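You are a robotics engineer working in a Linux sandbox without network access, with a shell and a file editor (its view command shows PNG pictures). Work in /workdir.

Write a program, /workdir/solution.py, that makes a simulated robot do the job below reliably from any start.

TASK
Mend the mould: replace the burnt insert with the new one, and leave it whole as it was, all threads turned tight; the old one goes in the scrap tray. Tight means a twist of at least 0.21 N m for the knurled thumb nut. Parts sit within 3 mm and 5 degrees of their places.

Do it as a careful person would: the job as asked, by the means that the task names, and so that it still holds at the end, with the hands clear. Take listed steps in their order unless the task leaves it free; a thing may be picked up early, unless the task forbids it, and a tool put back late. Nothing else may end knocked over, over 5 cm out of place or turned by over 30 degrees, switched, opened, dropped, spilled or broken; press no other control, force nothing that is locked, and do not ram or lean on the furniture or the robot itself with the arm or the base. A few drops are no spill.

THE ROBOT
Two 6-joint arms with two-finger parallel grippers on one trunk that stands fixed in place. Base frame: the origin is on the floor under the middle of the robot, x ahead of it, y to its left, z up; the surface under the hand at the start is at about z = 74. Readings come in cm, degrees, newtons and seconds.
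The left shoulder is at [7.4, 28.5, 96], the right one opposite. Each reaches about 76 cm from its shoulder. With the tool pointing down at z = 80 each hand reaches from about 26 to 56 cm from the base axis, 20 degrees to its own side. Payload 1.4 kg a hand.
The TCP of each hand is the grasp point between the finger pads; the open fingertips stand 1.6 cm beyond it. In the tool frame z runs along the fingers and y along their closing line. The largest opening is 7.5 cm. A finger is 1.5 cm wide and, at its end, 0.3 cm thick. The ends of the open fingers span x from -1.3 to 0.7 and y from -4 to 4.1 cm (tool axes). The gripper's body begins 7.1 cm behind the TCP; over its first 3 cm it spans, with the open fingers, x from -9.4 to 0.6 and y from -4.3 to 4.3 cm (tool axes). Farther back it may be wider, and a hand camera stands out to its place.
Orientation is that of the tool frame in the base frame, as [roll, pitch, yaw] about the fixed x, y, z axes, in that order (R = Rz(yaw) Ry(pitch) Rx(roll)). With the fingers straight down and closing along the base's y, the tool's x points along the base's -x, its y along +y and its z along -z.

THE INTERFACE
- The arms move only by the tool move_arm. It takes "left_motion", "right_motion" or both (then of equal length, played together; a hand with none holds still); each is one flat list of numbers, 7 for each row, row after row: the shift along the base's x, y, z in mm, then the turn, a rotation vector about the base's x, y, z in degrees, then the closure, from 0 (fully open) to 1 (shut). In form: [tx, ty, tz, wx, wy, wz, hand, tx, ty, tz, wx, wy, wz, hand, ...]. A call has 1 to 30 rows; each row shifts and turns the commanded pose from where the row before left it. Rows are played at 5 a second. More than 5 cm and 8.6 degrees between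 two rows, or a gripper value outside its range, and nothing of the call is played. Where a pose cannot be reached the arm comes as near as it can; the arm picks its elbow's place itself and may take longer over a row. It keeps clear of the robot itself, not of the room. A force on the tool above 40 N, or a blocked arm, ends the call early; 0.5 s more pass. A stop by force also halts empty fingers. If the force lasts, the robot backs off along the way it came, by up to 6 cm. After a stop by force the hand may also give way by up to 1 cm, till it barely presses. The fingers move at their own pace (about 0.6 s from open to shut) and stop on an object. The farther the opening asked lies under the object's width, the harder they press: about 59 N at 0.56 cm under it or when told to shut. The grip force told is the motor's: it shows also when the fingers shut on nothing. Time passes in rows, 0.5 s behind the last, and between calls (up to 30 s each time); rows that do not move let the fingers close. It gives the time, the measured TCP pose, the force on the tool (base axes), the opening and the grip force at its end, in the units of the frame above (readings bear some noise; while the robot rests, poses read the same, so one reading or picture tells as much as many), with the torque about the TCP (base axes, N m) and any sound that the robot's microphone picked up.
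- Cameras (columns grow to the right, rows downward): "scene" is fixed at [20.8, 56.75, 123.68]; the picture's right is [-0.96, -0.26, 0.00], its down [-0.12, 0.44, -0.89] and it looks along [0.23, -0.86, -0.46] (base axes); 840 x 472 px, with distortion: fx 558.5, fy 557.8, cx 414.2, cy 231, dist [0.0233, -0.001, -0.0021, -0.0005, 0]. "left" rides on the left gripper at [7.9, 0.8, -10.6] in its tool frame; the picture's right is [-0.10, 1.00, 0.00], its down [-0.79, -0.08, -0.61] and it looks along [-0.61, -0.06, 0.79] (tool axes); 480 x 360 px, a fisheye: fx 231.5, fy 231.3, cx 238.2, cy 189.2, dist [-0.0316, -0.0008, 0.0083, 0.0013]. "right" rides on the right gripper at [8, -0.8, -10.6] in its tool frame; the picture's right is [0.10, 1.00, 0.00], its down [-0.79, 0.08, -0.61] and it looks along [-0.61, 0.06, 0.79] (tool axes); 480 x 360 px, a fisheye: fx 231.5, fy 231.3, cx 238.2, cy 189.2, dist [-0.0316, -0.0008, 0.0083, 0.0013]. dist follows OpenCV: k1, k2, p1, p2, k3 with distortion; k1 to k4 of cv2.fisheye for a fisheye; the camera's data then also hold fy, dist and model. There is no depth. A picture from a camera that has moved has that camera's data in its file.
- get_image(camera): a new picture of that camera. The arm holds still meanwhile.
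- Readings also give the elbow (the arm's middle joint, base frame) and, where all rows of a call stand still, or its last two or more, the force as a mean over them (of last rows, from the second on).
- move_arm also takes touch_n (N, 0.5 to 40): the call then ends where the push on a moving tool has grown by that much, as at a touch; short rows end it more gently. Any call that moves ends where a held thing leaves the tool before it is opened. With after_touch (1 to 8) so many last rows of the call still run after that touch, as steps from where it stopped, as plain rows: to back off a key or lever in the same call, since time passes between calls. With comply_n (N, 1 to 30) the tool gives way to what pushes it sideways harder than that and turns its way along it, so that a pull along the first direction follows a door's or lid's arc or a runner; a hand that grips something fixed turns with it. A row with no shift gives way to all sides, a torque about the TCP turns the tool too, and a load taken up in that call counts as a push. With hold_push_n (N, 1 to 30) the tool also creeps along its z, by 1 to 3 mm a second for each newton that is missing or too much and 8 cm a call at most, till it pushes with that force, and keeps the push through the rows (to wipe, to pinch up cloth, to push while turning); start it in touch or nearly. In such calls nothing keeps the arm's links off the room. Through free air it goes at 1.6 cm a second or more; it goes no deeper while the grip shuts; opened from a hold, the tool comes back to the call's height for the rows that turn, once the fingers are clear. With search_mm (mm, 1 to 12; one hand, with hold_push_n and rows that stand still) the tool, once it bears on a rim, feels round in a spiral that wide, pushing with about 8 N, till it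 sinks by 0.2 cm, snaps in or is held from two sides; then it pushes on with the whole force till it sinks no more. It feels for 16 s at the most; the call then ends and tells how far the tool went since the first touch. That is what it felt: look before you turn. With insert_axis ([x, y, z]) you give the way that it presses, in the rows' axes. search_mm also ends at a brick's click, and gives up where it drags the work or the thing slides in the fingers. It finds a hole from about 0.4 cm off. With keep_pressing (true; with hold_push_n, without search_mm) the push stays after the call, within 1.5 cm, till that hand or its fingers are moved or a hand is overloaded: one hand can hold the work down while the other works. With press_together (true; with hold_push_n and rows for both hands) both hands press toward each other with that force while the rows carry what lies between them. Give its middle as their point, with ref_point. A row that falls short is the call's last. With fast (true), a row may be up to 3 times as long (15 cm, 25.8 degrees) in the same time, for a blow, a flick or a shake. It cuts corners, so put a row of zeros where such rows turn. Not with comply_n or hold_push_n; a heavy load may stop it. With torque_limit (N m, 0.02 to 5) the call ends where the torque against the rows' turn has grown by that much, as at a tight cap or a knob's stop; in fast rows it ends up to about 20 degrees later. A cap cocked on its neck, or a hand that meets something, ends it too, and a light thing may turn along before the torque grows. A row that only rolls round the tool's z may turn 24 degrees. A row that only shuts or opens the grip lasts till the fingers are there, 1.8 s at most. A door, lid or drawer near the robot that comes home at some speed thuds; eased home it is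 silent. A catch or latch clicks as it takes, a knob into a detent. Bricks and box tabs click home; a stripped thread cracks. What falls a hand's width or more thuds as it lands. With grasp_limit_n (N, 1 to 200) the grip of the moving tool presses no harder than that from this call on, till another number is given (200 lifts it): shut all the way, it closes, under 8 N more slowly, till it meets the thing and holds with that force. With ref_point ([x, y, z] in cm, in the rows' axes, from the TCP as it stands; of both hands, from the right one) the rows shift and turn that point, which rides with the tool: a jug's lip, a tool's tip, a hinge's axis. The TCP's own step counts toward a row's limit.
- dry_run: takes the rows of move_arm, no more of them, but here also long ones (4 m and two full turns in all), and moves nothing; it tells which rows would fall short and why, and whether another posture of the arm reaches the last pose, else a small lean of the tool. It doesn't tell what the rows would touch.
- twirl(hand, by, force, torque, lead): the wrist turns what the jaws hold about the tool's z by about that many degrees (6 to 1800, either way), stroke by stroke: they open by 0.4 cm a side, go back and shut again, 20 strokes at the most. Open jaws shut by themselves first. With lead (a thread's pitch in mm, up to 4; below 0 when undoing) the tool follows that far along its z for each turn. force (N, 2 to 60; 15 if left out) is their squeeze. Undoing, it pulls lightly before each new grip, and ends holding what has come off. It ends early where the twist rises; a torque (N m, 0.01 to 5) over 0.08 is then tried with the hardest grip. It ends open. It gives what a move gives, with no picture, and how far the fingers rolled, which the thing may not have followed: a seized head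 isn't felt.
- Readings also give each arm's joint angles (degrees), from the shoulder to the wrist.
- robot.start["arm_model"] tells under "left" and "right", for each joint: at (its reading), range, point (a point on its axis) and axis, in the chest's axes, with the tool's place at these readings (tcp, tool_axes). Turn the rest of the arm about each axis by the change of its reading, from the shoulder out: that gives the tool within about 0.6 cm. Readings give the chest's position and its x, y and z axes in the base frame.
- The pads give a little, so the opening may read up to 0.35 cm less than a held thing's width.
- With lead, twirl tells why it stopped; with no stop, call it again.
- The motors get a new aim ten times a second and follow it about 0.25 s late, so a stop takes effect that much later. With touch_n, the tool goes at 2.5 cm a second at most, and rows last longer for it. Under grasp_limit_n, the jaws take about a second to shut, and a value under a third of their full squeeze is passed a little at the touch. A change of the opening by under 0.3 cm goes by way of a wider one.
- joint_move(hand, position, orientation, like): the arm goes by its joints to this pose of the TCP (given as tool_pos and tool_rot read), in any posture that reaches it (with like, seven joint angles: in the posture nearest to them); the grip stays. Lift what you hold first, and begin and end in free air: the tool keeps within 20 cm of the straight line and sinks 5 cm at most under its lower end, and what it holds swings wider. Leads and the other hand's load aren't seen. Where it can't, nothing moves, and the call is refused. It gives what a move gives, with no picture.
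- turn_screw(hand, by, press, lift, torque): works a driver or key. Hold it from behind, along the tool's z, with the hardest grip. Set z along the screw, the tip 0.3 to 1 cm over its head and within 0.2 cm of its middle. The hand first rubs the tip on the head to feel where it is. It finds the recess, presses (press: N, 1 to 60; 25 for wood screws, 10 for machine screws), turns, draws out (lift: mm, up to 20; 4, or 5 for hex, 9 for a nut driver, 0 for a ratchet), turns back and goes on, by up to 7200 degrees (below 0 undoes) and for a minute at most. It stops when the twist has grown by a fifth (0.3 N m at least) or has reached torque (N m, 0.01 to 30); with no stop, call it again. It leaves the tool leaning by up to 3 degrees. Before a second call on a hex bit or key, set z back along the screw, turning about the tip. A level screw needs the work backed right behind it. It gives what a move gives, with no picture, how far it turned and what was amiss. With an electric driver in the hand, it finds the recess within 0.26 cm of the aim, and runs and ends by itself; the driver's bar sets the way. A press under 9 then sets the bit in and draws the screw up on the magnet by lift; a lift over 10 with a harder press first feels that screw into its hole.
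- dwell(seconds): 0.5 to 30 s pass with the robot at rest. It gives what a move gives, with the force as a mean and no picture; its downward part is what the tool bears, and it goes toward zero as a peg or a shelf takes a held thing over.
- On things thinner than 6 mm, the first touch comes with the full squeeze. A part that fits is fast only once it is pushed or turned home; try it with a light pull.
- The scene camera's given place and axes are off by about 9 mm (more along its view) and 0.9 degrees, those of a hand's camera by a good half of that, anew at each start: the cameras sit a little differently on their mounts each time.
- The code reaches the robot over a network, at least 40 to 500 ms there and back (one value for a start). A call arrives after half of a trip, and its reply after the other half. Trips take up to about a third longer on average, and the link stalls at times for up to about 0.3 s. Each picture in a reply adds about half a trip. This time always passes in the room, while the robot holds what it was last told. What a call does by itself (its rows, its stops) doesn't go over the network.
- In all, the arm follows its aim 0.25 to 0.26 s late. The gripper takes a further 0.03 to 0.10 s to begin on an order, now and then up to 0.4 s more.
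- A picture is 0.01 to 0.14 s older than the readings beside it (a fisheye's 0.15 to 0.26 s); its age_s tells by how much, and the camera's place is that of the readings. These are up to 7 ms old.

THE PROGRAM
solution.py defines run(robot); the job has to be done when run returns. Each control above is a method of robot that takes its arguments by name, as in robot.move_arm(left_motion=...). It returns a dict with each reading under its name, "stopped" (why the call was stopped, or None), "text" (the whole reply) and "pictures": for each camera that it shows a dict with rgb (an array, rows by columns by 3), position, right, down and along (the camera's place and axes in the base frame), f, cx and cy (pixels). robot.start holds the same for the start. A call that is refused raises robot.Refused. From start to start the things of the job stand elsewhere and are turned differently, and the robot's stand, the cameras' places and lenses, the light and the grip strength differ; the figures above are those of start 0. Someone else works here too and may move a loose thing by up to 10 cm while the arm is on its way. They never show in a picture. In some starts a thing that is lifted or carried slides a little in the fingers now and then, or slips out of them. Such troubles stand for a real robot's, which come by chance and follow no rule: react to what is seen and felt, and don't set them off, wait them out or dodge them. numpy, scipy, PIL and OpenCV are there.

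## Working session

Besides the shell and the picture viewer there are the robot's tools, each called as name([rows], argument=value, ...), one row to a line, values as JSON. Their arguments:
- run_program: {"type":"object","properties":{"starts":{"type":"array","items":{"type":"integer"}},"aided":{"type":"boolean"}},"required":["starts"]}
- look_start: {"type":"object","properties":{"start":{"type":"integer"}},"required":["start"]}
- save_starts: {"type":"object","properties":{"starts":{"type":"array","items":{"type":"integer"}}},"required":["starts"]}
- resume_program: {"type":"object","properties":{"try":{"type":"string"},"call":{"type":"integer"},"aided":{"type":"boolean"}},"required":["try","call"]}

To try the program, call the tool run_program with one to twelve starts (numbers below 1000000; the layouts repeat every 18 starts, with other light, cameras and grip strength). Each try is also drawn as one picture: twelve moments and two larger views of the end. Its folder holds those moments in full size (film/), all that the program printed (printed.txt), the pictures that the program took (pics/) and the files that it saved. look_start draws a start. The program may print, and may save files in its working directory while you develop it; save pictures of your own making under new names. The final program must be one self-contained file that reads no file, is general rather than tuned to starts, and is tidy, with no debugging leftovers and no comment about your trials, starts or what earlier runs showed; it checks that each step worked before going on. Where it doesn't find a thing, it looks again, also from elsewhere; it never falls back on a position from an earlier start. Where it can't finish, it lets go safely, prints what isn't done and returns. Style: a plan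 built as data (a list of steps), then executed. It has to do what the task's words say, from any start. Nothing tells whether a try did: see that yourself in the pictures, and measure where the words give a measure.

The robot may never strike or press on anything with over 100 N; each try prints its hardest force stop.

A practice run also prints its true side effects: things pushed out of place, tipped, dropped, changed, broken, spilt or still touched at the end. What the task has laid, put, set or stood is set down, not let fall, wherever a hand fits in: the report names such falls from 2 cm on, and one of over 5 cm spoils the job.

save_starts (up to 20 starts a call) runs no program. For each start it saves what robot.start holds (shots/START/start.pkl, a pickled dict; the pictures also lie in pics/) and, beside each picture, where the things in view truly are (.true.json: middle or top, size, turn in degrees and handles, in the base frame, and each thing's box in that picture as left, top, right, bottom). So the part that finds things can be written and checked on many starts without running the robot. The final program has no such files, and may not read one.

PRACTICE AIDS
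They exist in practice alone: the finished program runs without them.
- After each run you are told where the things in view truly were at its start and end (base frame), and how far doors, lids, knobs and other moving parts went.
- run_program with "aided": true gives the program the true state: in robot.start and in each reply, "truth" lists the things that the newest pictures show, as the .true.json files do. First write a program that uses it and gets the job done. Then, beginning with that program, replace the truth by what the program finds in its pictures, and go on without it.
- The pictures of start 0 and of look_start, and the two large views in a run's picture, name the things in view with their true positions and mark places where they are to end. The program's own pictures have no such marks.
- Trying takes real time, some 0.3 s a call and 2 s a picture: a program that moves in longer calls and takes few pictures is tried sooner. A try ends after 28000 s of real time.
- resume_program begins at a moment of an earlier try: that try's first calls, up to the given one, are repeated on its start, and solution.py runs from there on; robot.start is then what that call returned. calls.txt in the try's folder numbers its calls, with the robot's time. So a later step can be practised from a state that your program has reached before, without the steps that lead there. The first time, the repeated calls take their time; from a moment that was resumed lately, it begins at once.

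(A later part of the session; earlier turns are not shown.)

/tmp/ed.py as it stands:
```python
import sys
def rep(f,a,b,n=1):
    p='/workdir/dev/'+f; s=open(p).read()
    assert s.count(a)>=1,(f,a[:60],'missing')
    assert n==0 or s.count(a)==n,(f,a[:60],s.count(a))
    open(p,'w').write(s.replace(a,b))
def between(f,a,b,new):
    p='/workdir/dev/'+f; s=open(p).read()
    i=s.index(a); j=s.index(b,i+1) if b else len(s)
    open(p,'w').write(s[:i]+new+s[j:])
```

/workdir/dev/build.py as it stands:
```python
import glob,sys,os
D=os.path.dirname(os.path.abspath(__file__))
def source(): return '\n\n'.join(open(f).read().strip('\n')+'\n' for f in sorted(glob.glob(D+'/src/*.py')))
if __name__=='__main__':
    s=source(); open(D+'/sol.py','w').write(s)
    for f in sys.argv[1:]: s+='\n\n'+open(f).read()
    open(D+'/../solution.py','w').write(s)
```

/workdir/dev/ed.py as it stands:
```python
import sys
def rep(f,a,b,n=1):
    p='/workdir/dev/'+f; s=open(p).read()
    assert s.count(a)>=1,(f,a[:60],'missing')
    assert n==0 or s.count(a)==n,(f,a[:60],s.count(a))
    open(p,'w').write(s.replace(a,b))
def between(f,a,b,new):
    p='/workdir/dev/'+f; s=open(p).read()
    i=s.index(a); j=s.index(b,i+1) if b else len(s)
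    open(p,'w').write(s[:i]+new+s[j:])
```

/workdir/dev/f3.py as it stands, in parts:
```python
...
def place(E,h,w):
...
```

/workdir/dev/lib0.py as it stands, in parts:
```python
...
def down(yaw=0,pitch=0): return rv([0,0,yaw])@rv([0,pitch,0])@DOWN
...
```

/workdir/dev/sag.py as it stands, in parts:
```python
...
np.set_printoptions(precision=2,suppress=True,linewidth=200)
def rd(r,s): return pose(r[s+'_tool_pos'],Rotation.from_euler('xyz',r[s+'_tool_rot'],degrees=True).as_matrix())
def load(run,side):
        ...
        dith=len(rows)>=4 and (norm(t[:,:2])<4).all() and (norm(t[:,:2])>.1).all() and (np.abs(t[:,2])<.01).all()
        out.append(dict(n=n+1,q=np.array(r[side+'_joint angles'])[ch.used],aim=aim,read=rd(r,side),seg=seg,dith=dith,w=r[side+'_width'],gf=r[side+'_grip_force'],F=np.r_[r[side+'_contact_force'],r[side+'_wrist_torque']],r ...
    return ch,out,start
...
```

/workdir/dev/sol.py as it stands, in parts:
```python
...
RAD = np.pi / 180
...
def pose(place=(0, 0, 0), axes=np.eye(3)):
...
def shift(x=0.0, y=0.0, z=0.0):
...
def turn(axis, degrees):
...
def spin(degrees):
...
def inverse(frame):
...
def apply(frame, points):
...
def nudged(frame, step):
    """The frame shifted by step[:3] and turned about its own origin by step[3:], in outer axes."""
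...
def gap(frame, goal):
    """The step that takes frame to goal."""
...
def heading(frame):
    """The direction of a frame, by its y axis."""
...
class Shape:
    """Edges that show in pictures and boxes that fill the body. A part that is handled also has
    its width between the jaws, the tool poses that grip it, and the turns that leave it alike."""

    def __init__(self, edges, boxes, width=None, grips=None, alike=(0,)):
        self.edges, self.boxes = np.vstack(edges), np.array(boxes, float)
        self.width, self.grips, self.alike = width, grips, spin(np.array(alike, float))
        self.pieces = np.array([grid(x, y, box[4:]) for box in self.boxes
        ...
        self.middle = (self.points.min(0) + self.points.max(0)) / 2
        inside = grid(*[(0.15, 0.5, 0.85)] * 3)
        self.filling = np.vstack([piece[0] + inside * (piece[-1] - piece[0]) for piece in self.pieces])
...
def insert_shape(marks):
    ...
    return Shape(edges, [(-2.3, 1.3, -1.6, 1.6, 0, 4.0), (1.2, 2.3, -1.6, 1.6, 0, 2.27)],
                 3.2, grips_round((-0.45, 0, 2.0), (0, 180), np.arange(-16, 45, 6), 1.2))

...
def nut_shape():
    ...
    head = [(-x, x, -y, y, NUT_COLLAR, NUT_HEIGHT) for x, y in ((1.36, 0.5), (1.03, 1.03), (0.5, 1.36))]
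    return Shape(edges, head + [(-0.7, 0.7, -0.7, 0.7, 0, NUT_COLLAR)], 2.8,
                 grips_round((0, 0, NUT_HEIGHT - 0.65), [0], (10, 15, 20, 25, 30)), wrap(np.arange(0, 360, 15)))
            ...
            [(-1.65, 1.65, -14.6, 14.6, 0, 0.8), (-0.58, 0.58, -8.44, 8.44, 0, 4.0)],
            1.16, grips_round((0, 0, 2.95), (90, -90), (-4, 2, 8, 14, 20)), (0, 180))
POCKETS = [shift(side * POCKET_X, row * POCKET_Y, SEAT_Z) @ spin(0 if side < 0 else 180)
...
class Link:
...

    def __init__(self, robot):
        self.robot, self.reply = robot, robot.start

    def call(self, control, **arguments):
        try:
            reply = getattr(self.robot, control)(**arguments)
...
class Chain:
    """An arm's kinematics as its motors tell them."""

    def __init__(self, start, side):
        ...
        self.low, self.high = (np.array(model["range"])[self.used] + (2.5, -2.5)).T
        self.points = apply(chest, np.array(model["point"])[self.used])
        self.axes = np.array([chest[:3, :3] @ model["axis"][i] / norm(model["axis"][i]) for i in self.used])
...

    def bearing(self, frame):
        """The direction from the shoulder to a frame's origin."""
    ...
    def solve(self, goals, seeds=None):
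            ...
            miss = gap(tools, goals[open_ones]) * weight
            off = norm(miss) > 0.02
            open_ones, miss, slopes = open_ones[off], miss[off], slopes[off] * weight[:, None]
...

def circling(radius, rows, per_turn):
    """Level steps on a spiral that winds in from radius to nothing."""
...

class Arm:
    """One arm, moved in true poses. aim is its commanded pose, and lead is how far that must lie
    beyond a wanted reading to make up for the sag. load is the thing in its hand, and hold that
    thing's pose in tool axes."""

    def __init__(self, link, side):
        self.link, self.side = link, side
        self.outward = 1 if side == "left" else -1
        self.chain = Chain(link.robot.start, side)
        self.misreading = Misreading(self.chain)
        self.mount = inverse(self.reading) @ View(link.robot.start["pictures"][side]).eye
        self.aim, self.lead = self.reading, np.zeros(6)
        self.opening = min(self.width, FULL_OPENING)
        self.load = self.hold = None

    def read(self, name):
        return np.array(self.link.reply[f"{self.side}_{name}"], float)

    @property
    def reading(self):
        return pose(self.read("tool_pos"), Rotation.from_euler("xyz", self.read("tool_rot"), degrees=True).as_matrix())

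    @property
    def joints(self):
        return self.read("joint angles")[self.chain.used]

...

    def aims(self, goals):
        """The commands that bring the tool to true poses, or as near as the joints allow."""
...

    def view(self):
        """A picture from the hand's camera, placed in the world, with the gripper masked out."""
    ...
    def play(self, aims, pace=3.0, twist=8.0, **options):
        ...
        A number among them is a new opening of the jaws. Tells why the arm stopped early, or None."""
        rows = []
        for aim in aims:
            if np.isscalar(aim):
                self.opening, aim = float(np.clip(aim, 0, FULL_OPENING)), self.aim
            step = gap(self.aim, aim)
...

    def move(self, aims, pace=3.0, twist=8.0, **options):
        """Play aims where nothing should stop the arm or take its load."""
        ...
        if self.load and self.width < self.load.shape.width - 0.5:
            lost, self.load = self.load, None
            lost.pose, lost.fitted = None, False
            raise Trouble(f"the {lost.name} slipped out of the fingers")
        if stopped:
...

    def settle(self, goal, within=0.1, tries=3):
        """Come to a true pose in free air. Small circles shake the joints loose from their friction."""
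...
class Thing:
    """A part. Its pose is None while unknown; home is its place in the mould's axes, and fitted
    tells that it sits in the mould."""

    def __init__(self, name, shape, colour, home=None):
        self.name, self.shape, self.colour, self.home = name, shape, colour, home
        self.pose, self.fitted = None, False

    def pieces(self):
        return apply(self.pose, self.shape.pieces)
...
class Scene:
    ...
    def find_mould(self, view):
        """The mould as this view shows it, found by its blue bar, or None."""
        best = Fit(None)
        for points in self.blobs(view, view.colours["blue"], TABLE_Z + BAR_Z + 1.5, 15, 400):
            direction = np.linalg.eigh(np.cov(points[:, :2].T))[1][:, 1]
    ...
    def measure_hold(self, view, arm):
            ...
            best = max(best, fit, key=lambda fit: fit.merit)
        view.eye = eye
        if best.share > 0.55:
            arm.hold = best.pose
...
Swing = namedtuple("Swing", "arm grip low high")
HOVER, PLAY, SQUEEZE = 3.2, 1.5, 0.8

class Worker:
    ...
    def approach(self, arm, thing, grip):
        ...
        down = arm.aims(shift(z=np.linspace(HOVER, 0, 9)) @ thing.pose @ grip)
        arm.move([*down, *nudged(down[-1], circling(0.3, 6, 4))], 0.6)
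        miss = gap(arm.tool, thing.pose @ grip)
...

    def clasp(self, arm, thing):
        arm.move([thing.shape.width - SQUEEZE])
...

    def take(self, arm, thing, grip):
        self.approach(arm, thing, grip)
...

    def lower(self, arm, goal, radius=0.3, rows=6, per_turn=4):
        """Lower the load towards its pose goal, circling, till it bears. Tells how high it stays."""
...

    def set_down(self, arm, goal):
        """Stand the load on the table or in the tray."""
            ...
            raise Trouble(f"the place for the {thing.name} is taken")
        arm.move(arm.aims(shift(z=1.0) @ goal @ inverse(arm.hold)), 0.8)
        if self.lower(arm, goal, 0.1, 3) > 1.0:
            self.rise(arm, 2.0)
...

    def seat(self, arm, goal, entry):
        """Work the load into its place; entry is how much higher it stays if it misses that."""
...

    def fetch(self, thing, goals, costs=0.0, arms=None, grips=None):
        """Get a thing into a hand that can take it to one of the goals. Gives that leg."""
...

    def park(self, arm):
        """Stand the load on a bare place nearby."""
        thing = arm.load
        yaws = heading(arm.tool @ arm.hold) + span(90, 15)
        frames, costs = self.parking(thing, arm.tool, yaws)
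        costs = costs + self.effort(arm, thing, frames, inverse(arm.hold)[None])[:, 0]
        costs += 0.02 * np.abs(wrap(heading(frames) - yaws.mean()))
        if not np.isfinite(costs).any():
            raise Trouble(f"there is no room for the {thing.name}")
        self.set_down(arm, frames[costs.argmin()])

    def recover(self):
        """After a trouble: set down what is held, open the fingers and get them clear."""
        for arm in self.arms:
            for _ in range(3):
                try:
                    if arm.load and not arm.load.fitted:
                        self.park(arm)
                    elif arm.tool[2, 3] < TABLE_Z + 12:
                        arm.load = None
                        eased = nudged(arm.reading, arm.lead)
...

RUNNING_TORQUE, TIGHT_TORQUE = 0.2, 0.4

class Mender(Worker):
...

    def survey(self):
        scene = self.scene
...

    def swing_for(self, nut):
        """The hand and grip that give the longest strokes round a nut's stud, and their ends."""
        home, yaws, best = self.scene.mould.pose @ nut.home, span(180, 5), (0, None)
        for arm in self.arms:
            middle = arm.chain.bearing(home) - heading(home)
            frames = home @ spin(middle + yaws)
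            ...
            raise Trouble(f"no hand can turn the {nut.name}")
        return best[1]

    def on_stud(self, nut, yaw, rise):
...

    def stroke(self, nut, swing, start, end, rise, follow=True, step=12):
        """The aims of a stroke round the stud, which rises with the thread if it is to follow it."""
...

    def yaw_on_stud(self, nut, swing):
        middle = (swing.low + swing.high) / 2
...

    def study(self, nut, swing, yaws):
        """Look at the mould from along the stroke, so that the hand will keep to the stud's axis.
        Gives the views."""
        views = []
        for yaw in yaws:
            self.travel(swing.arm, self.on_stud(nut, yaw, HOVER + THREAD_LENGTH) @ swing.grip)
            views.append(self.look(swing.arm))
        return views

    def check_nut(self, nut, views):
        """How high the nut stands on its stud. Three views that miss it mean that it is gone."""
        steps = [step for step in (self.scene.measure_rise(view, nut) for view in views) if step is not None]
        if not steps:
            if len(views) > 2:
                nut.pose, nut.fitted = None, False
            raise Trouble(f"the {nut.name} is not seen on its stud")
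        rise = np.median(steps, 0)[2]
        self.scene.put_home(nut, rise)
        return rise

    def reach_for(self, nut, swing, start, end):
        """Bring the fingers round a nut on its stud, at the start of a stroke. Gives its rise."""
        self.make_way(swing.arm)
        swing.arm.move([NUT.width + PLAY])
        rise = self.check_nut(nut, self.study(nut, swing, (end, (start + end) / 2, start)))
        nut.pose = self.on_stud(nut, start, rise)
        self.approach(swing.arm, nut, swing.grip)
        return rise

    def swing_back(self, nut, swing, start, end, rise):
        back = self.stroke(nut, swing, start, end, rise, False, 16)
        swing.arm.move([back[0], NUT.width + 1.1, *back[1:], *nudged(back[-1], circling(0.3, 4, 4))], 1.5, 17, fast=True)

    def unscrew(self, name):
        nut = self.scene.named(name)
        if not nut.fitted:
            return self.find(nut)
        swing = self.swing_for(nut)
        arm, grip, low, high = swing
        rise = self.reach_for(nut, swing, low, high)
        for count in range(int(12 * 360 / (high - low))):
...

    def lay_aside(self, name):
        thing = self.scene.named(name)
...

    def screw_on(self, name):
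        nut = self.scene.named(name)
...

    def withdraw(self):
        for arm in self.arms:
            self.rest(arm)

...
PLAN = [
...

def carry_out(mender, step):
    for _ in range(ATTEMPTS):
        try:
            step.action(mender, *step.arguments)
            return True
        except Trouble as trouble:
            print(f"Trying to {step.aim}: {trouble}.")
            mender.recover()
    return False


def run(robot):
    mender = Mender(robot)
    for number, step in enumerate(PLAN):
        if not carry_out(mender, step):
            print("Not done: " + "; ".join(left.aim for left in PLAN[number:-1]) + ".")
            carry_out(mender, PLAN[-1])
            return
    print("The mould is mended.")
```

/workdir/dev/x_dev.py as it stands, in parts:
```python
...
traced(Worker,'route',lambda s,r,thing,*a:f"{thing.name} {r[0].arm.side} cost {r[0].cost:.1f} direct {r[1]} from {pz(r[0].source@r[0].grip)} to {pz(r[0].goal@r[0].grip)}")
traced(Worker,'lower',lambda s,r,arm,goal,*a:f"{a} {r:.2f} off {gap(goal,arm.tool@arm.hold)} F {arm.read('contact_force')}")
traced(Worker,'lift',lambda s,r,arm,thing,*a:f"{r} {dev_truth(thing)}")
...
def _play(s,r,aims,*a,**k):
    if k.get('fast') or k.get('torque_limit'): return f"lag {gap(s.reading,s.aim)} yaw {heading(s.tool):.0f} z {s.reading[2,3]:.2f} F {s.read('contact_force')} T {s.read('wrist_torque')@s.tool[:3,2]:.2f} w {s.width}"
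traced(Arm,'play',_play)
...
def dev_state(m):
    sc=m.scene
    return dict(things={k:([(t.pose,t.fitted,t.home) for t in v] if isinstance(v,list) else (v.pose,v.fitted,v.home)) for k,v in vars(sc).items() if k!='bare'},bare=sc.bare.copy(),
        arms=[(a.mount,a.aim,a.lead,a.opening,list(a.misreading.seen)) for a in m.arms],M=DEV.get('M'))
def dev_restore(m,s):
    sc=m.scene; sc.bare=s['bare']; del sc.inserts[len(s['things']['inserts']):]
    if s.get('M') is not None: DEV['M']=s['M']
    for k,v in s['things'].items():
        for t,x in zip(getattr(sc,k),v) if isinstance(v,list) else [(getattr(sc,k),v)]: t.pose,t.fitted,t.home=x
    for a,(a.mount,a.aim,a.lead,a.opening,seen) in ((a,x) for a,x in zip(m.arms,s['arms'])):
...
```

```bash
cd /workdir/dev; cat > /tmp/e1.py <<'EOF'
from ed import *
# shapes: weight, size
rep('src/30_shapes.py','''    its width between the jaws, the tool poses that grip it, and the turns that leave it alike."""

    def __init__(self, edges, boxes, width=None, grips=None, alike=(0,)):
        self.edges, self.boxes = np.vstack(edges), np.array(boxes, float)
        self.width, self.grips, self.alike = width, grips, spin(np.array(alike, float))''','''    its width between the jaws, its weight in N, the tool poses that grip it, and the turns that
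    leave it alike."""

    def __init__(self, edges, boxes, width=None, weight=None, grips=None, alike=(0,)):
        self.edges, self.boxes = np.vstack(edges), np.array(boxes, float)
        self.width, self.weight, self.grips, self.alike = width, weight, grips, spin(np.array(alike, float))''')
rep('src/30_shapes.py','''        inside = grid''','''        self.size = np.ptp(self.points, axis=0).max()
        inside = grid''')
rep('src/30_shapes.py','3.2, grips_round((-0.45','3.2, 3.9, grips_round((-0.45')
rep('src/30_shapes.py','0, NUT_COLLAR)], 2.8,','0, NUT_COLLAR)], 2.8, 0.7,')
rep('src/30_shapes.py','1.16, grips_round','1.16, 3.9, grips_round')
# arm
rep('src/40_arm.py','''    """An arm's kinematics as its motors tell them."""
''','''    """An arm's kinematics as its motors tell them, and the stiffness of its joints in N m a radian."""

    STIFFNESS = np.array([80, 80, 90, 12, 12, 12])
''')
rep('src/40_arm.py','''        self.points = apply(chest''','''        self.low[2] = max(self.low[2], 12)
        self.points = apply(chest''')
rep('src/40_arm.py','''    def bearing(self, frame):''','''    def yielding(self, joints, point):
        """For an upward newton at a point in tool axes: the degrees that each joint gives way,
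        and the cm that this point rises."""
        tools, slopes = self.forward(joints)
        lever = np.cross(tools[:, :3, :3] @ point, (0, 0, RAD))
        rise = slopes[:, 2] + (lever[..., None] * slopes[:, 3:]).sum(1)
        give = rise / (100 * RAD ** 2 * self.STIFFNESS)
        return give, (give * rise).sum(1, keepdims=True)

    def bearing(self, frame):''')
rep('src/40_arm.py','off = norm(miss) > 0.02','off = norm(miss) > 0.01')
between('src/40_arm.py','def circling(','    def read(self',"""class Arm:
    \"\"\"One arm, moved in true poses. aim is its commanded pose, and lead is how far that must lie
    beyond what the model of its soft joints says. load is the thing in its hand, and hold that
    thing's pose in tool axes.\"\"\"

    def __init__(self, link, side):
        self.link, self.side = link, side
        self.outward = 1 if side == "left" else -1
        self.chain = Chain(link.robot.start, side)
        self.misreading = Misreading(self.chain)
        self.mount = inverse(self.reading) @ View(link.robot.start["pictures"][side]).eye
        self.aim, self.opening = self.reading, min(self.width, FULL_OPENING)
        self.carry(None)

    def carry(self, thing, grip=PINCH):
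        self.load, self.hold, self.lead = thing, inverse(grip), np.zeros(6)

""")
rep('src/40_arm.py','''    @property
    def tool(self):''','''    @property
    def twist(self):
        """The torque that the hand meets as it turns something clockwise, seen from above."""
        return self.read("wrist_torque")[2]

    @property
    def tool(self):''')
between('src/40_arm.py','    def aims(self','    def view(self):','''    def aims(self, goals, press=0.0):
        """The commands that bring the tool with its load to true poses, or as near as the joints
        allow. With press it also pushes straight down, so that it would sink that far if it could."""
        goals = np.reshape(goals, (-1, 4, 4))
        joints = self.chain.solve(goals)[0]
        for _ in range(2):
            readings = nudged(goals, -self.misreading.at(joints))
            joints = self.chain.solve(readings, joints)[0]
        miss = gap(self.chain.forward(joints)[0], readings)
        if norm(miss[:, :3]).max() > 5 or norm(miss[:, 3:]).max() > 20:
            raise Trouble(f"the way leads out of the {self.side} arm's reach")
        centre, weight = (self.load.shape.middle, self.load.shape.weight) if self.load else (np.zeros(3), 0)
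        give, rise = self.chain.yielding(joints, apply(self.hold, centre))
        joints = np.clip(joints + give * (weight - press / rise), self.chain.low - 1, self.chain.high + 1)
        return nudged(self.chain.forward(joints)[0], self.lead)

    def circling(self, aims, radius, rows, per_turn=4):
        """Aims on a rocking spiral that winds in from radius to nothing. It shakes the joints loose
        from their friction, and works a load into its place."""
        angle, size = np.arange(rows + 1) * 2 * np.pi / per_turn, np.linspace(radius, 0, rows + 1)
        rocking = min(5, 50 / self.load.shape.size) if self.load else 5
        x, y = size * np.cos(angle), size * np.sin(angle)
        return nudged(aims, np.c_[x, y, 0 * x, rocking * y, -rocking * x, rocking * size * np.cos(0.7 * angle)])

''')
between('src/40_arm.py','        rows = []\n','    def move(self','''        rows, passed = [], [self.aim]
        for aim in aims:
            if np.isscalar(aim):
                self.opening, aim = float(np.clip(aim, 0, FULL_OPENING)), passed[-1]
            way = gap(passed[-1], aim)
            for left in range(int(np.ceil(max(norm(way[:3]) / pace, norm(way[3:]) / twist, 1))), 0, -1):
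                step = np.round(gap(passed[-1], aim) / left, 2)  # the robot keeps no more digits
                passed.append(nudged(passed[-1], step))
                rows.append(np.r_[step[:3] * 10, step[3:], 1 - self.opening / FULL_OPENING])
        for first in range(0, len(rows), 30):
            motion = {f"{self.side}_motion": np.concatenate(rows[first:first + 30]).tolist()}
            reply = self.link.call("move_arm", **motion, **options)
            if reply["stopped"] or "out of reach" in reply["text"]:
                self.aim = self.reading
                return reply["stopped"] or "could not reach its goal"
            self.aim = passed[min(first + 30, len(rows))]
        return None

''')
rep('src/40_arm.py','''            lost, self.load = self.load, None
            lost.pose, lost.fitted = None, False
''','''            lost = self.load
            lost.pose, lost.fitted = None, False
            self.carry(None)
''')
between('src/40_arm.py','    def settle(self',None,'''    def settle(self, goal, within=0.1):
        """Come to a true pose in free air."""
        for _ in range(3):
            self.move(self.circling(self.aims(goal), 0.3, 10), 1.5)
            miss = gap(self.tool, goal)
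            self.lead = np.clip(self.lead + 0.5 * miss, -1, 1)
            if norm(miss[:2]) < within and abs(miss[2]) < 2 * within and norm(miss[3:]) < 5 * within:
                break
''')
# scene
rep('src/50_scene.py','''    tells that it sits in the mould."""''','''    tells that it sits in the mould. bias is how far off the camera sees it when it is held there."""''')
rep('src/50_scene.py','self.pose, self.fitted = None, False\n\n    def pieces','self.pose, self.fitted, self.bias = None, False, np.zeros(3)\n\n    def pieces')
between('src/50_scene.py','        best = Fit(None)\n        for start in [arm.hold]','        view.eye = eye\n','''        sights = [(view, lambda frame: thing.shape.visible(frame, arm.mount[:3, 3]))]
        found = best_poses(view, edges, shift(x, 0, z) @ turn(1, swing) @ arm.hold, 1.2, 2)
        best = max((fit_edges(sights, start, arm.hold, (0.5, 0.15, 0.5, 1.0, 6, 1.0), (3, 2, 1.5))
                    for start in [arm.hold] + [frame for _, frame in found]), key=lambda fit: fit.merit)
        if abs(gap(arm.hold, best.pose)[4]) < 14 / thing.shape.size:
            best = fit_edges(sights, best.pose, arm.hold, (0.5, 0.15, 0.5, 1.0, 0.3, 1.0), (2, 1.5))
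''')
# moves
rep('src/60_moves.py',"arm.move([*down, *nudged(down[-1], circling(0.3, 6, 4))], 0.6)","arm.move([*down, *arm.circling(down[-1], 0.25, 8)], 0.6)")
between('src/60_moves.py','    def clasp(','    def take(','''    def clasp(self, arm, thing, squeeze=SQUEEZE):
        arm.move([thing.shape.width - squeeze])
        if abs(arm.width + 0.05 - thing.shape.width) > 0.33:
            raise Trouble(f"the fingers did not close on the {thing.name}")

    def lift(self, arm, thing, grip, height):
        """Draw the clasped thing straight up. False, and back down, if it stays where it is."""
        start, level = arm.aim, arm.reading[2, 3]
        arm.carry(thing, grip)
        up = arm.aims(shift(z=np.linspace(0, height, 7)) @ thing.pose @ grip)
        arm.move([*arm.circling(up, 0.15, 6), *arm.circling(up[-1], 0.2, 4)], 0.8)
        if arm.reading[2, 3] - level < 0.4 * height:
            arm.move([start], 0.8)
            arm.carry(None)
            return False
        thing.fitted = False
        self.look(arm)
        return True

''')
between('src/60_moves.py','    def lower(','    def set_down(','''    def lower(self, arm, goal, level, radius=0.15, rows=6, per_turn=4):
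        """Lower the load to where it should bear, level cm above its pose goal, and press it on,
        circling, till it sinks no more. Tells how high it stays."""
        height = gap(goal, arm.tool @ arm.hold)[2]
        for _ in range(6):
            tools = shift(z=np.linspace(height, level, 4)[1:]) @ goal @ inverse(arm.hold)
            aims = [*arm.aims(tools, 0.15), *arm.aims(tools[-1], 0.45), *[arm.aims(tools[-1], PRESS)[0]] * rows]
            arm.move(arm.circling(np.array(aims), radius, rows + 3, per_turn), 0.8)
            height = gap(goal, arm.tool @ arm.hold)[2]
            if height > level - 0.35:
                return height
            level = min(max(height - 0.7, 0), height)
        raise Trouble(f"nothing bears the {arm.load.name}")

    def open_up(self, arm, opening):
        """Stop pressing, open the fingers and draw them straight up."""
        arm.carry(None)
        arm.move([arm.reading, opening, arm.opening if False else opening, shift(z=HOVER) @ arm.reading], 1.0)

    def let_go(self, arm):
        arm.load.pose = arm.tool @ arm.hold
        self.open_up(arm, arm.load.shape.width + PLAY)
        return self.look(arm)

'''.replace('opening, arm.opening if False else opening,','opening,'))
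rep('src/60_moves.py','HOVER, PLAY, SQUEEZE = 3.2, 1.5, 0.8','HOVER, PLAY, SQUEEZE, PRESS = 3.2, 1.5, 0.8, 0.75')
rep('src/60_moves.py','''        arm.move(arm.aims(shift(z=1.0) @ goal @ inverse(arm.hold)), 0.8)
        if self.lower(arm, goal, 0.1, 3) > 1.0:''','''        arm.move(arm.aims(shift(z=np.array([3, 2, 1])) @ goal @ inverse(arm.hold), 0.15), 0.8)
        if self.lower(arm, goal, 0) > 1.0:''')
between('src/60_moves.py','    def seat(','    def fetch(','''    def hover(self, arm, goal):
        """Hold the load at a pose, checked with the camera."""
        for _ in range(4):
            arm.settle(goal @ inverse(arm.hold))
            view = self.look(arm)
            miss = gap(arm.load.pose, goal)
            if norm(miss[:2]) < 0.13 and abs(miss[2]) < 0.25 and norm(miss[3:]) < 0.8:
                break
        if not (view.sure and view.hold_seen):
            raise Trouble(f"the {arm.load.name} cannot be seen well enough in the fingers")

    def seated(self, arm, goal, entry):
        view = self.look(arm)
        miss = gap(goal, arm.load.pose)
        return view.sure and view.hold_seen and norm(miss[:2]) < 0.25 and miss[2] < 0.13 + 0.06 * entry

    def seat(self, arm, goal, entry):
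        """Work the load into its place; entry is how much higher it stays if it misses that.
        Each miss corrects the aim, and later tries feel round about."""
        thing, correction = arm.load, np.zeros(2)
        self.travel(arm, shift(z=entry + 1.8) @ goal @ inverse(arm.hold))
        self.look(arm)
        for aside in [(0, 0)] * 3 + list(circle((0, 0, 0), 0.16, 5)[:, :2]):
            target = shift(*aside) @ goal
            self.hover(arm, shift(z=entry + 0.6) @ target)
            for radius, rows, per_turn in ((0.35, 8, 4), (0.6, 18, 6)):
                self.lower(arm, shift(*correction) @ target, min(entry, gap(goal, thing.pose)[2]), radius, rows, per_turn)
                if self.seated(arm, goal, entry):
                    return
            correction = np.clip(correction + 0.6 * gap(thing.pose, target)[:2], -0.4, 0.4)
            arm.move(arm.aims(shift(z=entry + 0.9) @ target @ inverse(arm.hold)), 0.6)
        raise Trouble(f"the {thing.name} does not go into its place")

''')
between('src/60_moves.py','    def park(',None,'''    def park(self, arm):
        """Stand the load on a bare place nearby."""
        thing = arm.load
        yaws = heading(arm.tool @ arm.hold) + span(90, 15)
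        for count in (40, 400):
            frames, costs = self.parking(thing, arm.tool, yaws, count)
            costs = costs + self.effort(arm, thing, frames, inverse(arm.hold)[None])[:, 0]
            if np.isfinite(costs).any():
                costs += 0.02 * np.abs(wrap(heading(frames) - yaws.mean()))
                return self.set_down(arm, frames[costs.argmin()])
        raise Trouble(f"there is no room for the {thing.name}")

    def recover(self):
        """After a trouble: set down what is held, open the fingers and get them clear."""
        for arm in self.arms:
            if arm.load and not arm.load.fitted:
                self.park(arm)
            elif arm.tool[2, 3] < TABLE_Z + 9.5:
                self.open_up(arm, max(arm.opening, arm.width + 1.0) if arm.opening < arm.width - 0.2 else arm.opening)
'''.replace('max(arm.opening, arm.width + 1.0) if','arm.width + 1.0 if'))
# job
rep('src/70_job.py','RUNNING_TORQUE, TIGHT_TORQUE = 0.2, 0.4','LIGHT_SQUEEZE, RUNNING_TWIST, FIRM_TWIST, TIGHT_TWIST = 0.4, 0.19, 0.33, 0.45')
between('src/70_job.py','    def swing_for(','        home, yaws, best','''    def swing_for(self, nut):
        """The hand and grip that give the longest strokes round a nut's stud, and their ends."""
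        if nut in self.swings:
            return self.swings[nut]
''')
rep('src/70_job.py','''        return best[1]
''','''        self.swings[nut] = best[1]
        return best[1]
''')
rep('src/70_job.py','''    def survey(self):''','''    def __init__(self, robot):
        super().__init__(robot)
        self.swings = {}

    def survey(self):''')
between('src/70_job.py','    def stroke(','    def yaw_on_stud(','''    def stroke(self, nut, swing, start, end, rise, press=0.0, lead=PITCH):
        """The aims of a stroke round the stud, which rises by lead for each turn."""
        yaws = np.linspace(start, end, int(abs(end - start) / 15) + 2)
        return swing.arm.aims(self.on_stud(nut, yaws, rise + (yaws - start) / 360 * lead) @ swing.grip, press)

''')
between('src/70_job.py','    def study(','    def lay_aside(','''    def study(self, nut, swing, yaws):
        """Look at the mould from along the stroke, so that the hand will keep to the stud's axis.
        Gives the views."""
        views = []
        for yaw in yaws:
            self.travel(swing.arm, self.on_stud(nut, yaw, HOVER + THREAD_LENGTH) @ swing.grip)
            views.append(self.look(swing.arm))
        return views

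    def check_nut(self, nut, swing, start, end):
        """How high the nut stands on its stud, as seen from along the stroke."""
        views = self.study(nut, swing, (start, (start + end) / 2, end))
        steps = [step for step in (self.scene.measure_rise(view, nut) for view in views) if step is not None]
        if not steps:
            nut.pose, nut.fitted = None, False
            raise Trouble(f"the {nut.name} is not seen on its stud")
        rise = np.median(steps, 0)[2]
        self.scene.put_home(nut, rise)
        return rise

    def reach_for(self, nut, swing, start, end):
        """Bring the fingers round a nut on its stud, at the start of a stroke. Gives its rise."""
        self.make_way(swing.arm)
        swing.arm.move([NUT.width + PLAY])
        rise = max(self.check_nut(nut, swing, end, start), 0)
        nut.pose = self.on_stud(nut, start, rise)
        self.approach(swing.arm, nut, swing.grip)
        return rise

    def swing_back(self, nut, swing, start, end, rise):
        arm, back = swing.arm, self.stroke(nut, swing, start, end, rise, lead=0)
        arm.move([back[0], NUT.width + 1.1, *back[1:], *arm.circling(back[-1], 0.25, 4)], 1.5, 17, fast=True)

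    def learn_bias(self, nut, swing):
        """Note how far off the camera sees the clasped nut while the stud holds it in its true place."""
        truly, nut.fitted = nut.pose, False
        swing.arm.carry(nut, swing.grip)
        view = self.look(swing.arm)
        if view.sure and view.hold_seen:
            nut.bias = np.clip(gap(truly, nut.pose)[:3], -0.25, 0.25)
        swing.arm.carry(None)
        nut.pose, nut.fitted = truly, True

    def unscrew(self, name):
        nut = self.scene.named(name)
        self.find(nut)
        if not nut.fitted:
            return
        arm, grip, low, high = swing = self.swing_for(nut)
        rise = self.reach_for(nut, swing, low, high)
        rise *= rise > 0.2
        for count in range(int(10 * 360 / (high - low))):
            self.clasp(arm, nut)
            arm.move(self.stroke(nut, swing, low, high, rise, -0.15), 1.0, 16, fast=True)
            rise = min(rise + (high - low) / 360 * PITCH, THREAD_LENGTH)
            nut.pose = self.on_stud(nut, high, rise)
            if count == 1 and rise < 0.2:
                self.learn_bias(nut, swing)
            if rise > THREAD_LENGTH - 0.08 and self.lift(arm, nut, grip, 2.4):
                return self.park(arm)
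            self.swing_back(nut, swing, high, low, rise)
            if count == 0:
                self.look(arm)
        raise Trouble(f"the {nut.name} does not come off")

''')
between('src/70_job.py','    def screw_on(','    def withdraw(','''    def start_nut(self, nut, swing):
        """Set a loose nut on its stud and give it a first stroke. It is let go only if it stays on."""
        arm, grip, low, high = swing
        self.fetch(nut, self.on_stud(nut, high, THREAD_LENGTH), arms=[arm], grips=grip[None])
        self.study(nut, swing, (low, (low + high) / 2))
        goal = shift(*nut.bias) @ self.on_stud(nut, high, THREAD_LENGTH)
        self.seat(arm, goal, STUD_TIP_Z - NUT_Z - THREAD_LENGTH)
        held = swing._replace(grip=inverse(arm.hold) @ shift(*(arm.hold[:3, :3] @ goal[:3, :3].T @ nut.bias))[:4, :4])
        arm.move(self.stroke(nut, held, high, low, THREAD_LENGTH, PRESS, 0), 1.0, 16, fast=True)
        self.look(arm)
        miss = gap(self.on_stud(nut, low, THREAD_LENGTH), nut.pose)
        if norm(miss[:2]) > 0.4 or not -0.5 < miss[2] < 0.3:
            raise Trouble(f"the {nut.name} has left its stud")
        arm.carry(None)
        self.scene.put_home(nut, THREAD_LENGTH)
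        self.swing_back(nut, swing, low, high, THREAD_LENGTH)

    def tighten(self, nut, swing, rise):
        """Turn on in small steps with the hardest grip. True once the twist is that of a tight nut,
        or is firm and grows no more because the fingers slip."""
        arm, twists = swing.arm, []
        self.clasp(arm, nut)
        for yaw in np.arange(swing.high - 6, swing.high - 73, -6):
            aim = arm.aims(self.on_stud(nut, yaw, rise) @ swing.grip)[0]
            arm.move([aim] * 4)
            twists.append(arm.twist)
            if twists[-1] > TIGHT_TWIST or len(twists) > 3 and min(twists[-4:]) > FIRM_TWIST:
                print(f"The {nut.name} is turned with {twists[-1]:.2f} N m.")
                self.open_up(arm, NUT.width + PLAY)
                return True
        self.swing_back(nut, swing, yaw, swing.high, rise)
        return False

    def screw_on(self, name):
        nut = self.scene.named(name)
        self.find(nut)
        arm, _, low, high = swing = self.swing_for(nut)
        if nut.fitted:
            rise = self.reach_for(nut, swing, high, low)
        else:
            self.start_nut(nut, swing)
            rise = THREAD_LENGTH
        for _ in range(int(10 * 360 / (high - low))):
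            self.clasp(arm, nut, LIGHT_SQUEEZE)
            press = PRESS if rise > THREAD_LENGTH - 0.2 else 0.1
            arm.move(self.stroke(nut, swing, high, low, rise, press), 1.0, 16, fast=True)
            rise, twist = max(rise - (high - low) / 360 * PITCH, 0.1), arm.twist
            self.swing_back(nut, swing, low, high, rise)
            if twist > RUNNING_TWIST and self.tighten(nut, swing, rise):
                if self.check_nut(nut, swing, high, low) < 0.22:
                    return
                self.unscrew(name)
                raise Trouble(f"the {nut.name} jammed on its way down")
        raise Trouble(f"the {nut.name} does not get tight")

'''.replace("held = swing._replace(grip=inverse(arm.hold) @ shift(*(arm.hold[:3, :3] @ goal[:3, :3].T @ nut.bias))[:4, :4])","held = swing._replace(grip=inverse(self.on_stud(nut, high, THREAD_LENGTH)) @ goal @ inverse(arm.hold))"))
between('src/70_job.py','def carry_out(',None,'''def carry_out(mender, step):
    for attempt in range(ATTEMPTS):
        try:
            if attempt:
                mender.recover()
            step.action(mender, *step.arguments)
            return True
        except Trouble as trouble:
            print(f"Trying to {step.aim}: {trouble}.")
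    return False


def run(robot):
    mender = Mender(robot)
    for number, step in enumerate(PLAN):
        if not carry_out(mender, step):
            carry_out(mender, PLAN[-1])
            print("Not done: " + "; ".join(left.aim for left in PLAN[number:-1] or PLAN[-1:]) + ".")
            return
    print("The mould is mended.")
''')
rep('src/70_job.py','''    def withdraw(self):
''','''    def withdraw(self):
        self.recover()
''')
# dev
rep('x_dev.py',"traced(Worker,'lower',lambda s,r,arm,goal,*a:f\"{a} {r:.2f}","traced(Mender,'learn_bias',lambda s,r,nut,sw:f\"{nut.bias}\")\ntraced(Mender,'tighten',lambda s,r,nut,*a:f\"{r} {dev_truth(nut)}\",lambda s,*a:'')\ntraced(Worker,'seated',lambda s,r,arm,goal,*a:f\"{r} {gap(goal,arm.load.pose)}\")\ntraced(Worker,'lower',lambda s,r,arm,goal,*a:f\"{np.array(a)} {r:.2f}")
rep('x_dev.py',"if k.get('fast') or k.get('torque_limit'): return","if (k.get('fast') or len(aims)==4) and s.read('grip_force')>5: return")
rep('x_dev.py',"T {s.read('wrist_torque')@s.tool[:3,2]:.2f}","T {s.twist:.2f}")
rep('x_dev.py',"[(t.pose,t.fitted,t.home) for t in v] if isinstance(v,list) else (v.pose,v.fitted,v.home))","[(t.pose,t.fitted,t.home,t.bias) for t in v] if isinstance(v,list) else (v.pose,v.fitted,v.home,v.bias))")
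rep('x_dev.py',"t.pose,t.fitted,t.home=x","t.pose,t.fitted,t.home,t.bias=x")
rep('x_dev.py',"M=DEV.get('M'))","M=DEV.get('M'),swings={k.name:(v.arm.side,*v[1:]) for k,v in m.swings.items()})")
rep('x_dev.py',"    if s.get('M') is not None","    m.swings={sc.named(k):Swing(m.arms[v[0]=='left'],*v[1:]) for k,v in s['swings'].items()}\n    if s.get('M') is not None")
EOF
PYTHONPATH=. python3 /tmp/e1.py && python3 build.py x_dev.py && python3 -m pyflakes sol.py; cat t3.py; grep -n "circling\|arm.load = \|\.load, " sol.py
```

```text
import build,pickle,sys,time,json,glob; exec(build.source())
np.set_printoptions(precision=1,suppress=True,linewidth=200)
class R: Refused=RuntimeError
def pz(T): return f"({T[0,3]:.0f},{T[1,3]:.0f}) y{heading(T):.0f} t{-np.degrees(np.arcsin(T[2,0])):.0f}"
for s in eval(sys.argv[1]):
    st=pickle.load(open(f'/workdir/shots/{s}/start.pkl','rb')); r=R(); r.start=st; m=Mender(r); sc=m.scene; T={}
    for f in glob.glob(f'/workdir/shots/{s}/**/*.true.json',recursive=True):
        d=json.load(open(f)); d=d if isinstance(d,list) else d['things']
        for t in d:
            if t['name']!='insert' or t['centre'][2]<77: T[t['name']]=t
    if 'insert' not in T or 'scrap tray' not in T: print(s,'incomplete'); continue
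    P=lambda t:shift(*t['centre'][:2],74)@spin(t['yaw']+90)
    sc.set_mould(P(T['clamp bar'])); sc.burnt.home=sc.spare.home=sc.inserts.pop(1).home; sc.put_home(sc.burnt)
    sc.spare.pose=P(T['insert']); sc.tray.pose=P(T['scrap tray']); F=Heights.FLOOR; my=sc.mould.pose[1,3]
    sc.bare=(F[...,0]>17)&(F[...,0]<sc.mould.pose[0,3]+(20 if s in(15,3,10,17) else 14))&(F[...,1]>my-42)&(F[...,1]<47)|(F[...,0]>17)&(F[...,0]<72)&(F[...,1]>my+18)&(F[...,1]<47); sc.bare&=norm(F[...,:2]-(25.5,my+25))>2.3
    t=time.time(); out=[]
    for nut in sc.nuts:
        w=m.swing_for(nut); out.append(f"{w.arm.side[0]} t{180-lean(w.grip):.0f} {w.high-w.low:.0f}")
        nut.pose=m.on_stud(nut,w.high,0); w.arm.load,w.arm.hold=nut,inverse(w.grip); fr,c=m.parking(nut,nut.pose,w.high+span(90,15)); c=c+m.effort(w.arm,nut,fr,w.grip[None])[:,0]; nut.pose=fr[c.argmin()]; nut.fitted=False; out[-1]+=pz(nut.pose@w.grip)
    def bring(th,*a):
        for _ in range(3):
            try: leg,d=m.route(th,*a)
            except Trouble as e: out.append('XXX '+str(e)); return
            out.append(f"{th.name[:5]} {leg.arm.side[0]} {leg.cost:.0f} {pz(leg.source@leg.grip)}>{pz(leg.goal@leg.grip)}"); th.pose=leg.goal
            if d: break
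    fr,c=m.parking(sc.bar,sc.bar.pose,span(60,15)); bring(sc.bar,fr,c+.05*abs(heading(fr)))
    x,y,yaw=grid(span(1,1),span(1,1),np.arange(0,360,15)).T; bring(sc.burnt,sc.tray.pose@shift(x,y,.4)@spin(yaw),1.5*np.hypot(x,y))
    bring(sc.spare,sc.mould.pose@sc.spare.home)
    print(s,' | '.join(out),f"{time.time()-t:.0f}s")
660:        self.load, self.hold, self.lead = thing, inverse(grip), np.zeros(6)
706:    def circling(self, aims, radius, rows, per_turn=4):
769:            self.move(self.circling(self.aims(goal), 0.3, 10), 1.5)
1004:        thing, eye = arm.load, view.eye
1209:        arm.move([*down, *arm.circling(down[-1], 0.25, 8)], 0.6)
1224:        arm.move([*arm.circling(up, 0.15, 6), *arm.circling(up[-1], 0.2, 4)], 0.8)
1241:        circling, till it sinks no more. Tells how high it stays."""
1246:            arm.move(arm.circling(np.array(aims), radius, rows + 3, per_turn), 0.8)
1265:        thing, on_table = arm.load, abs(goal[2, 3] - TABLE_Z) < 1e-6
1295:        thing, correction = arm.load, np.zeros(2)
1434:        arm.move([back[0], NUT.width + 1.1, *back[1:], *arm.circling(back[-1], 0.25, 4)], 1.5, 17, fast=True)
python3.13: No module named pyflakes
```

```bash
cd /workdir/dev; grep -n "def recover" -A 10 src/60_moves.py; grep -n "def start_nut" -A 18 src/70_job.py | head -30; python3 -c "
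import build
exec(build.source()); print('ok')"
```

```text
306:    def recover(self):
307-        """After a trouble: set down what is held, open the fingers and get them clear."""
308-        for arm in self.arms:
309-            if arm.load and not arm.load.fitted:
310-                self.park(arm)
311-            elif arm.tool[2, 3] < TABLE_Z + 9.5:
312-                self.open_up(arm, arm.width + 1.0 if arm.opening < arm.width - 0.2 else arm.opening)
173:    def start_nut(self, nut, swing):
174-        """Set a loose nut on its stud and give it a first stroke. It is let go only if it stays on."""
175-        arm, grip, low, high = swing
176-        self.fetch(nut, self.on_stud(nut, high, THREAD_LENGTH), arms=[arm], grips=grip[None])
177-        self.study(nut, swing, (low, (low + high) / 2))
178-        goal = shift(*nut.bias) @ self.on_stud(nut, high, THREAD_LENGTH)
179-        self.seat(arm, goal, STUD_TIP_Z - NUT_Z - THREAD_LENGTH)
180-        held = swing._replace(grip=inverse(self.on_stud(nut, high, THREAD_LENGTH)) @ goal @ inverse(arm.hold))
181-        arm.move(self.stroke(nut, held, high, low, THREAD_LENGTH, PRESS, 0), 1.0, 16, fast=True)
182-        self.look(arm)
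183-        miss = gap(self.on_stud(nut, low, THREAD_LENGTH), nut.pose)
184-        if norm(miss[:2]) > 0.4 or not -0.5 < miss[2] < 0.3:
185-            raise Trouble(f"the {nut.name} has left its stud")
186-        arm.carry(None)
187-        self.scene.put_home(nut, THREAD_LENGTH)
188-        self.swing_back(nut, swing, low, high, THREAD_LENGTH)
189-
190-    def tighten(self, nut, swing, rise):
191-        """Turn on in small steps with the hardest grip. True once the twist is that of a tight nut,
ok
```

```bash
cd /workdir/dev; cat > /tmp/e2.py <<'EOF'
from ed import *
between('src/60_moves.py','    def recover(',None,'''    def recover(self):
        """After a trouble: set down what is held, open the fingers and get them clear."""
        for arm in self.arms:
            if arm.load and not arm.load.fitted:
                self.park(arm)
                continue
            if arm.load:
                arm.play(arm.aims(arm.load.pose @ inverse(arm.hold)), 0.6)
            if arm.tool[2, 3] < TABLE_Z + 9.5:
                self.open_up(arm, arm.width + 1.0 if arm.opening < arm.width - 0.2 else arm.opening)
''')
EOF
PYTHONPATH=. python3 /tmp/e2.py
cat > mock.py <<'EOF'
"""Offline smoke test: ideal perception, crude contact. python3 mock.py "[0,3]" """
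import build,pickle,sys,time,json,glob; exec(build.source())
np.set_printoptions(precision=2,suppress=True,linewidth=200)
class V: sure=hold_seen=True
class R:
    class Refused(Exception): pass
    def __init__(s,st):
        s.start=st; s.r={k:v for k,v in st.items() if k!='pictures'}; s.cmd={}; s.t=0; s.n=0; s.thing=None; s.turn={}
    def move_arm(s,fast=False,**k):
        (key,rows),=k.items(); side=key[:-7]; arm=s.m.arms[side=='left']; rows=np.array(rows).reshape(-1,7); c=s.cmd.get(side,arm.reading)
        assert len(rows)<=30 and norm(rows[:,:3]).max()<=(150 if fast else 50) and norm(rows[:,3:6]).max()<=(25.8 if fast else 8.6)
        for x in rows: c=nudged(c,np.r_[x[:3]/10,x[3:6]])
        s.cmd[side]=c; q,sl=arm.chain.solve(c[None]); s.t+=.2*len(rows)+.8; s.n+=1
        T=c; o=(1-rows[-1,6])*7.5; th=s.thing; tw=.03
        if sl[0]<-50: print('   unreachable aim',c[:3,3],q)
        if th and o<th.shape.width and th.shape is NUT and th.fitted|(arm.load is None):
            s.turn[th]=s.turn.get(th,0)+rows[:,5].sum()
            if s.turn[th]<0: tw=min(-s.turn[th]*.015,.5); s.turn[th]=max(s.turn[th],-33)
        if arm.load:
            g,rise=arm.chain.yielding(q,apply(arm.hold,arm.load.shape.middle)); T=arm.chain.forward(q-g*arm.load.shape.weight)[0][0]
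            P=T@arm.hold; H=s.m.scene.mould.pose@arm.load.home; at=norm(P[:2,3]-H[:2,3])<1.5
            floor=H[2,3]+(.76 if arm.load.shape is NUT else 0) if at else 74+.4*(norm(P[:2,3]-s.m.scene.tray.pose[:2,3])<5)
            if P[2,3]<floor and not arm.load.fitted: T=shift(z=floor-P[2,3])@T
            if arm.load.shape is NUT and arm.load.fitted and s.turn.get(th,0)<2180: T=arm.reading
        s.r[side+'_tool_pos']=T[:3,3]; s.r[side+'_tool_rot']=Rotation.from_matrix(T[:3,:3]).as_euler('xyz',degrees=True)
        j=np.array(s.r[side+'_joint angles']); j[arm.chain.used]=q[0]; s.r[side+'_joint angles']=j
        s.r[side+'_width']=max(o,th.shape.width-.05) if th else o; s.r[side+'_wrist_torque']=[0,0,tw]
        return dict(s.r,stopped=None,text='')
def look(self,arm):
    if arm.load: arm.load.pose=arm.tool@arm.hold
    return V()
Worker.look=look; Scene.locate=lambda *a:True; Scene.vacant=lambda *a:True
Scene.measure_rise=lambda s,v,t:np.r_[0,0,max(r.turn.get(t,0),0)/360*PITCH,0,0,0]
_c=Worker.clasp
def clasp(self,arm,thing,*a): r.thing=thing; _c(self,arm,thing,*a)
Worker.clasp=clasp
for s in eval(sys.argv[1]):
    st=pickle.load(open(f'/workdir/shots/{s}/start.pkl','rb')); r=R(st); r.m=m=Mender(r); sc=m.scene; T={}
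    for f in glob.glob(f'/workdir/shots/{s}/**/*.true.json',recursive=True):
        d=json.load(open(f)); d=d if isinstance(d,list) else d['things']
        for t in d:
            if t['name']!='insert' or t['centre'][2]<77: T[t['name']]=t
    if 'insert' not in T or 'scrap tray' not in T: print(s,'incomplete'); continue
    P=lambda t:shift(*t['centre'][:2],74)@spin(t['yaw']+90)
    sc.set_mould(P(T['clamp bar'])); sc.burnt.home=sc.spare.home=sc.inserts.pop(1).home; sc.put_home(sc.burnt)
    sc.spare.pose=P(T['insert']); sc.tray.pose=P(T['scrap tray']); F=Heights.FLOOR; my=sc.mould.pose[1,3]
    sc.bare=(F[...,0]>17)&(F[...,0]<sc.mould.pose[0,3]+(20 if s in(15,3,10,17) else 14))&(F[...,1]>my-42)&(F[...,1]<47)|(F[...,0]>17)&(F[...,0]<72)&(F[...,1]>my+18)&(F[...,1]<47); sc.bare&=norm(F[...,:2]-(25.5,my+25))>2.3
    t=time.time(); out=[]
    for step in PLAN[1:]:
        ok=carry_out(m,step); out.append(f"{ok}:{r.t:.0f}")
        if not ok: break
    print(s,*out,r.n,f"{time.time()-t:.0f}s")
EOF
timeout 550 python3 mock.py "[0,3,7,15]" 2>&1 | tail -40
```

```text
Trying to screw the left nut tight: the left nut has left its stud.
Trying to screw the left nut tight: the left nut has left its stud.
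Trying to screw the left nut tight: the left nut has left its stud.
Trying to screw the left nut tight: the left nut has left its stud.
Trying to screw the left nut tight: the left nut has left its stud.
Trying to screw the left nut tight: the left nut has left its stud.
0 True:147 True:290 True:316 True:345 True:431 True:486 False:888 291 14s
Trying to screw the left nut tight: the left nut has left its stud.
Trying to screw the left nut tight: the left nut has left its stud.
Trying to screw the left nut tight: the left nut has left its stud.
Trying to screw the left nut tight: the left nut has left its stud.
Trying to screw the left nut tight: the left nut has left its stud.
Trying to screw the left nut tight: the left nut has left its stud.
3 True:146 True:317 True:343 True:404 True:462 True:519 False:898 311 19s
Trying to screw the left nut tight: the left nut has left its stud.
Trying to screw the left nut tight: the left nut has left its stud.
Trying to screw the left nut tight: the left nut has left its stud.
Trying to screw the left nut tight: the left nut has left its stud.
Trying to screw the left nut tight: the left nut has left its stud.
Trying to screw the left nut tight: the left nut has left its stud.
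7 True:147 True:294 True:325 True:358 True:423 True:479 False:881 287 6s
Trying to screw the left nut tight: the left nut has left its stud.
Trying to screw the left nut tight: the left nut has left its stud.
Trying to screw the left nut tight: the left nut has left its stud.
Trying to screw the left nut tight: the left nut has left its stud.
Trying to screw the left nut tight: the left nut has left its stud.
Trying to screw the left nut tight: the left nut has left its stud.
15 True:147 True:299 True:329 True:395 True:501 True:555 False:957 313 22s
```

```bash
cd /workdir/dev; python3 - <<'EOF'
from ed import *
rep('mock.py','T=shift(z=floor-P[2,3])@T','T=arm.chain.forward(q-g*(arm.load.shape.weight-(floor-P[2,3])/rise))[0][0]')
EOF
timeout 550 python3 mock.py "[0,3,7,15,10,16]" 2>&1 | tail -40; python3 build.py x_dev.py; cat cfg.json
```

```text
The left nut is turned with 0.50 N m.
The right nut is turned with 0.50 N m.
0 True:147 True:290 True:316 True:344 True:410 True:445 True:621 True:809 True:813 262 13s
The left nut is turned with 0.50 N m.
The right nut is turned with 0.50 N m.
3 True:146 True:317 True:342 True:403 True:441 True:478 True:678 True:866 True:870 300 17s
The left nut is turned with 0.50 N m.
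The right nut is turned with 0.50 N m.
7 True:147 True:294 True:325 True:358 True:403 True:438 True:629 True:821 True:824 262 4s
The left nut is turned with 0.50 N m.
The right nut is turned with 0.50 N m.
15 True:147 True:299 True:329 True:390 True:433 True:467 True:661 True:852 True:856 278 17s
   unreachable aim [ 31.54 -23.74 102.97] [[11.69  8.24 84.35 85.5  89.73 11.77]]
The left nut is turned with 0.50 N m.
The right nut is turned with 0.50 N m.
10 True:147 True:317 True:343 True:372 True:442 True:479 True:679 True:867 True:871 298 13s
The left nut is turned with 0.50 N m.
The right nut is turned with 0.50 N m.
16 True:146 True:299 True:330 True:359 True:426 True:460 True:654 True:846 True:850 275 14s
{}
```

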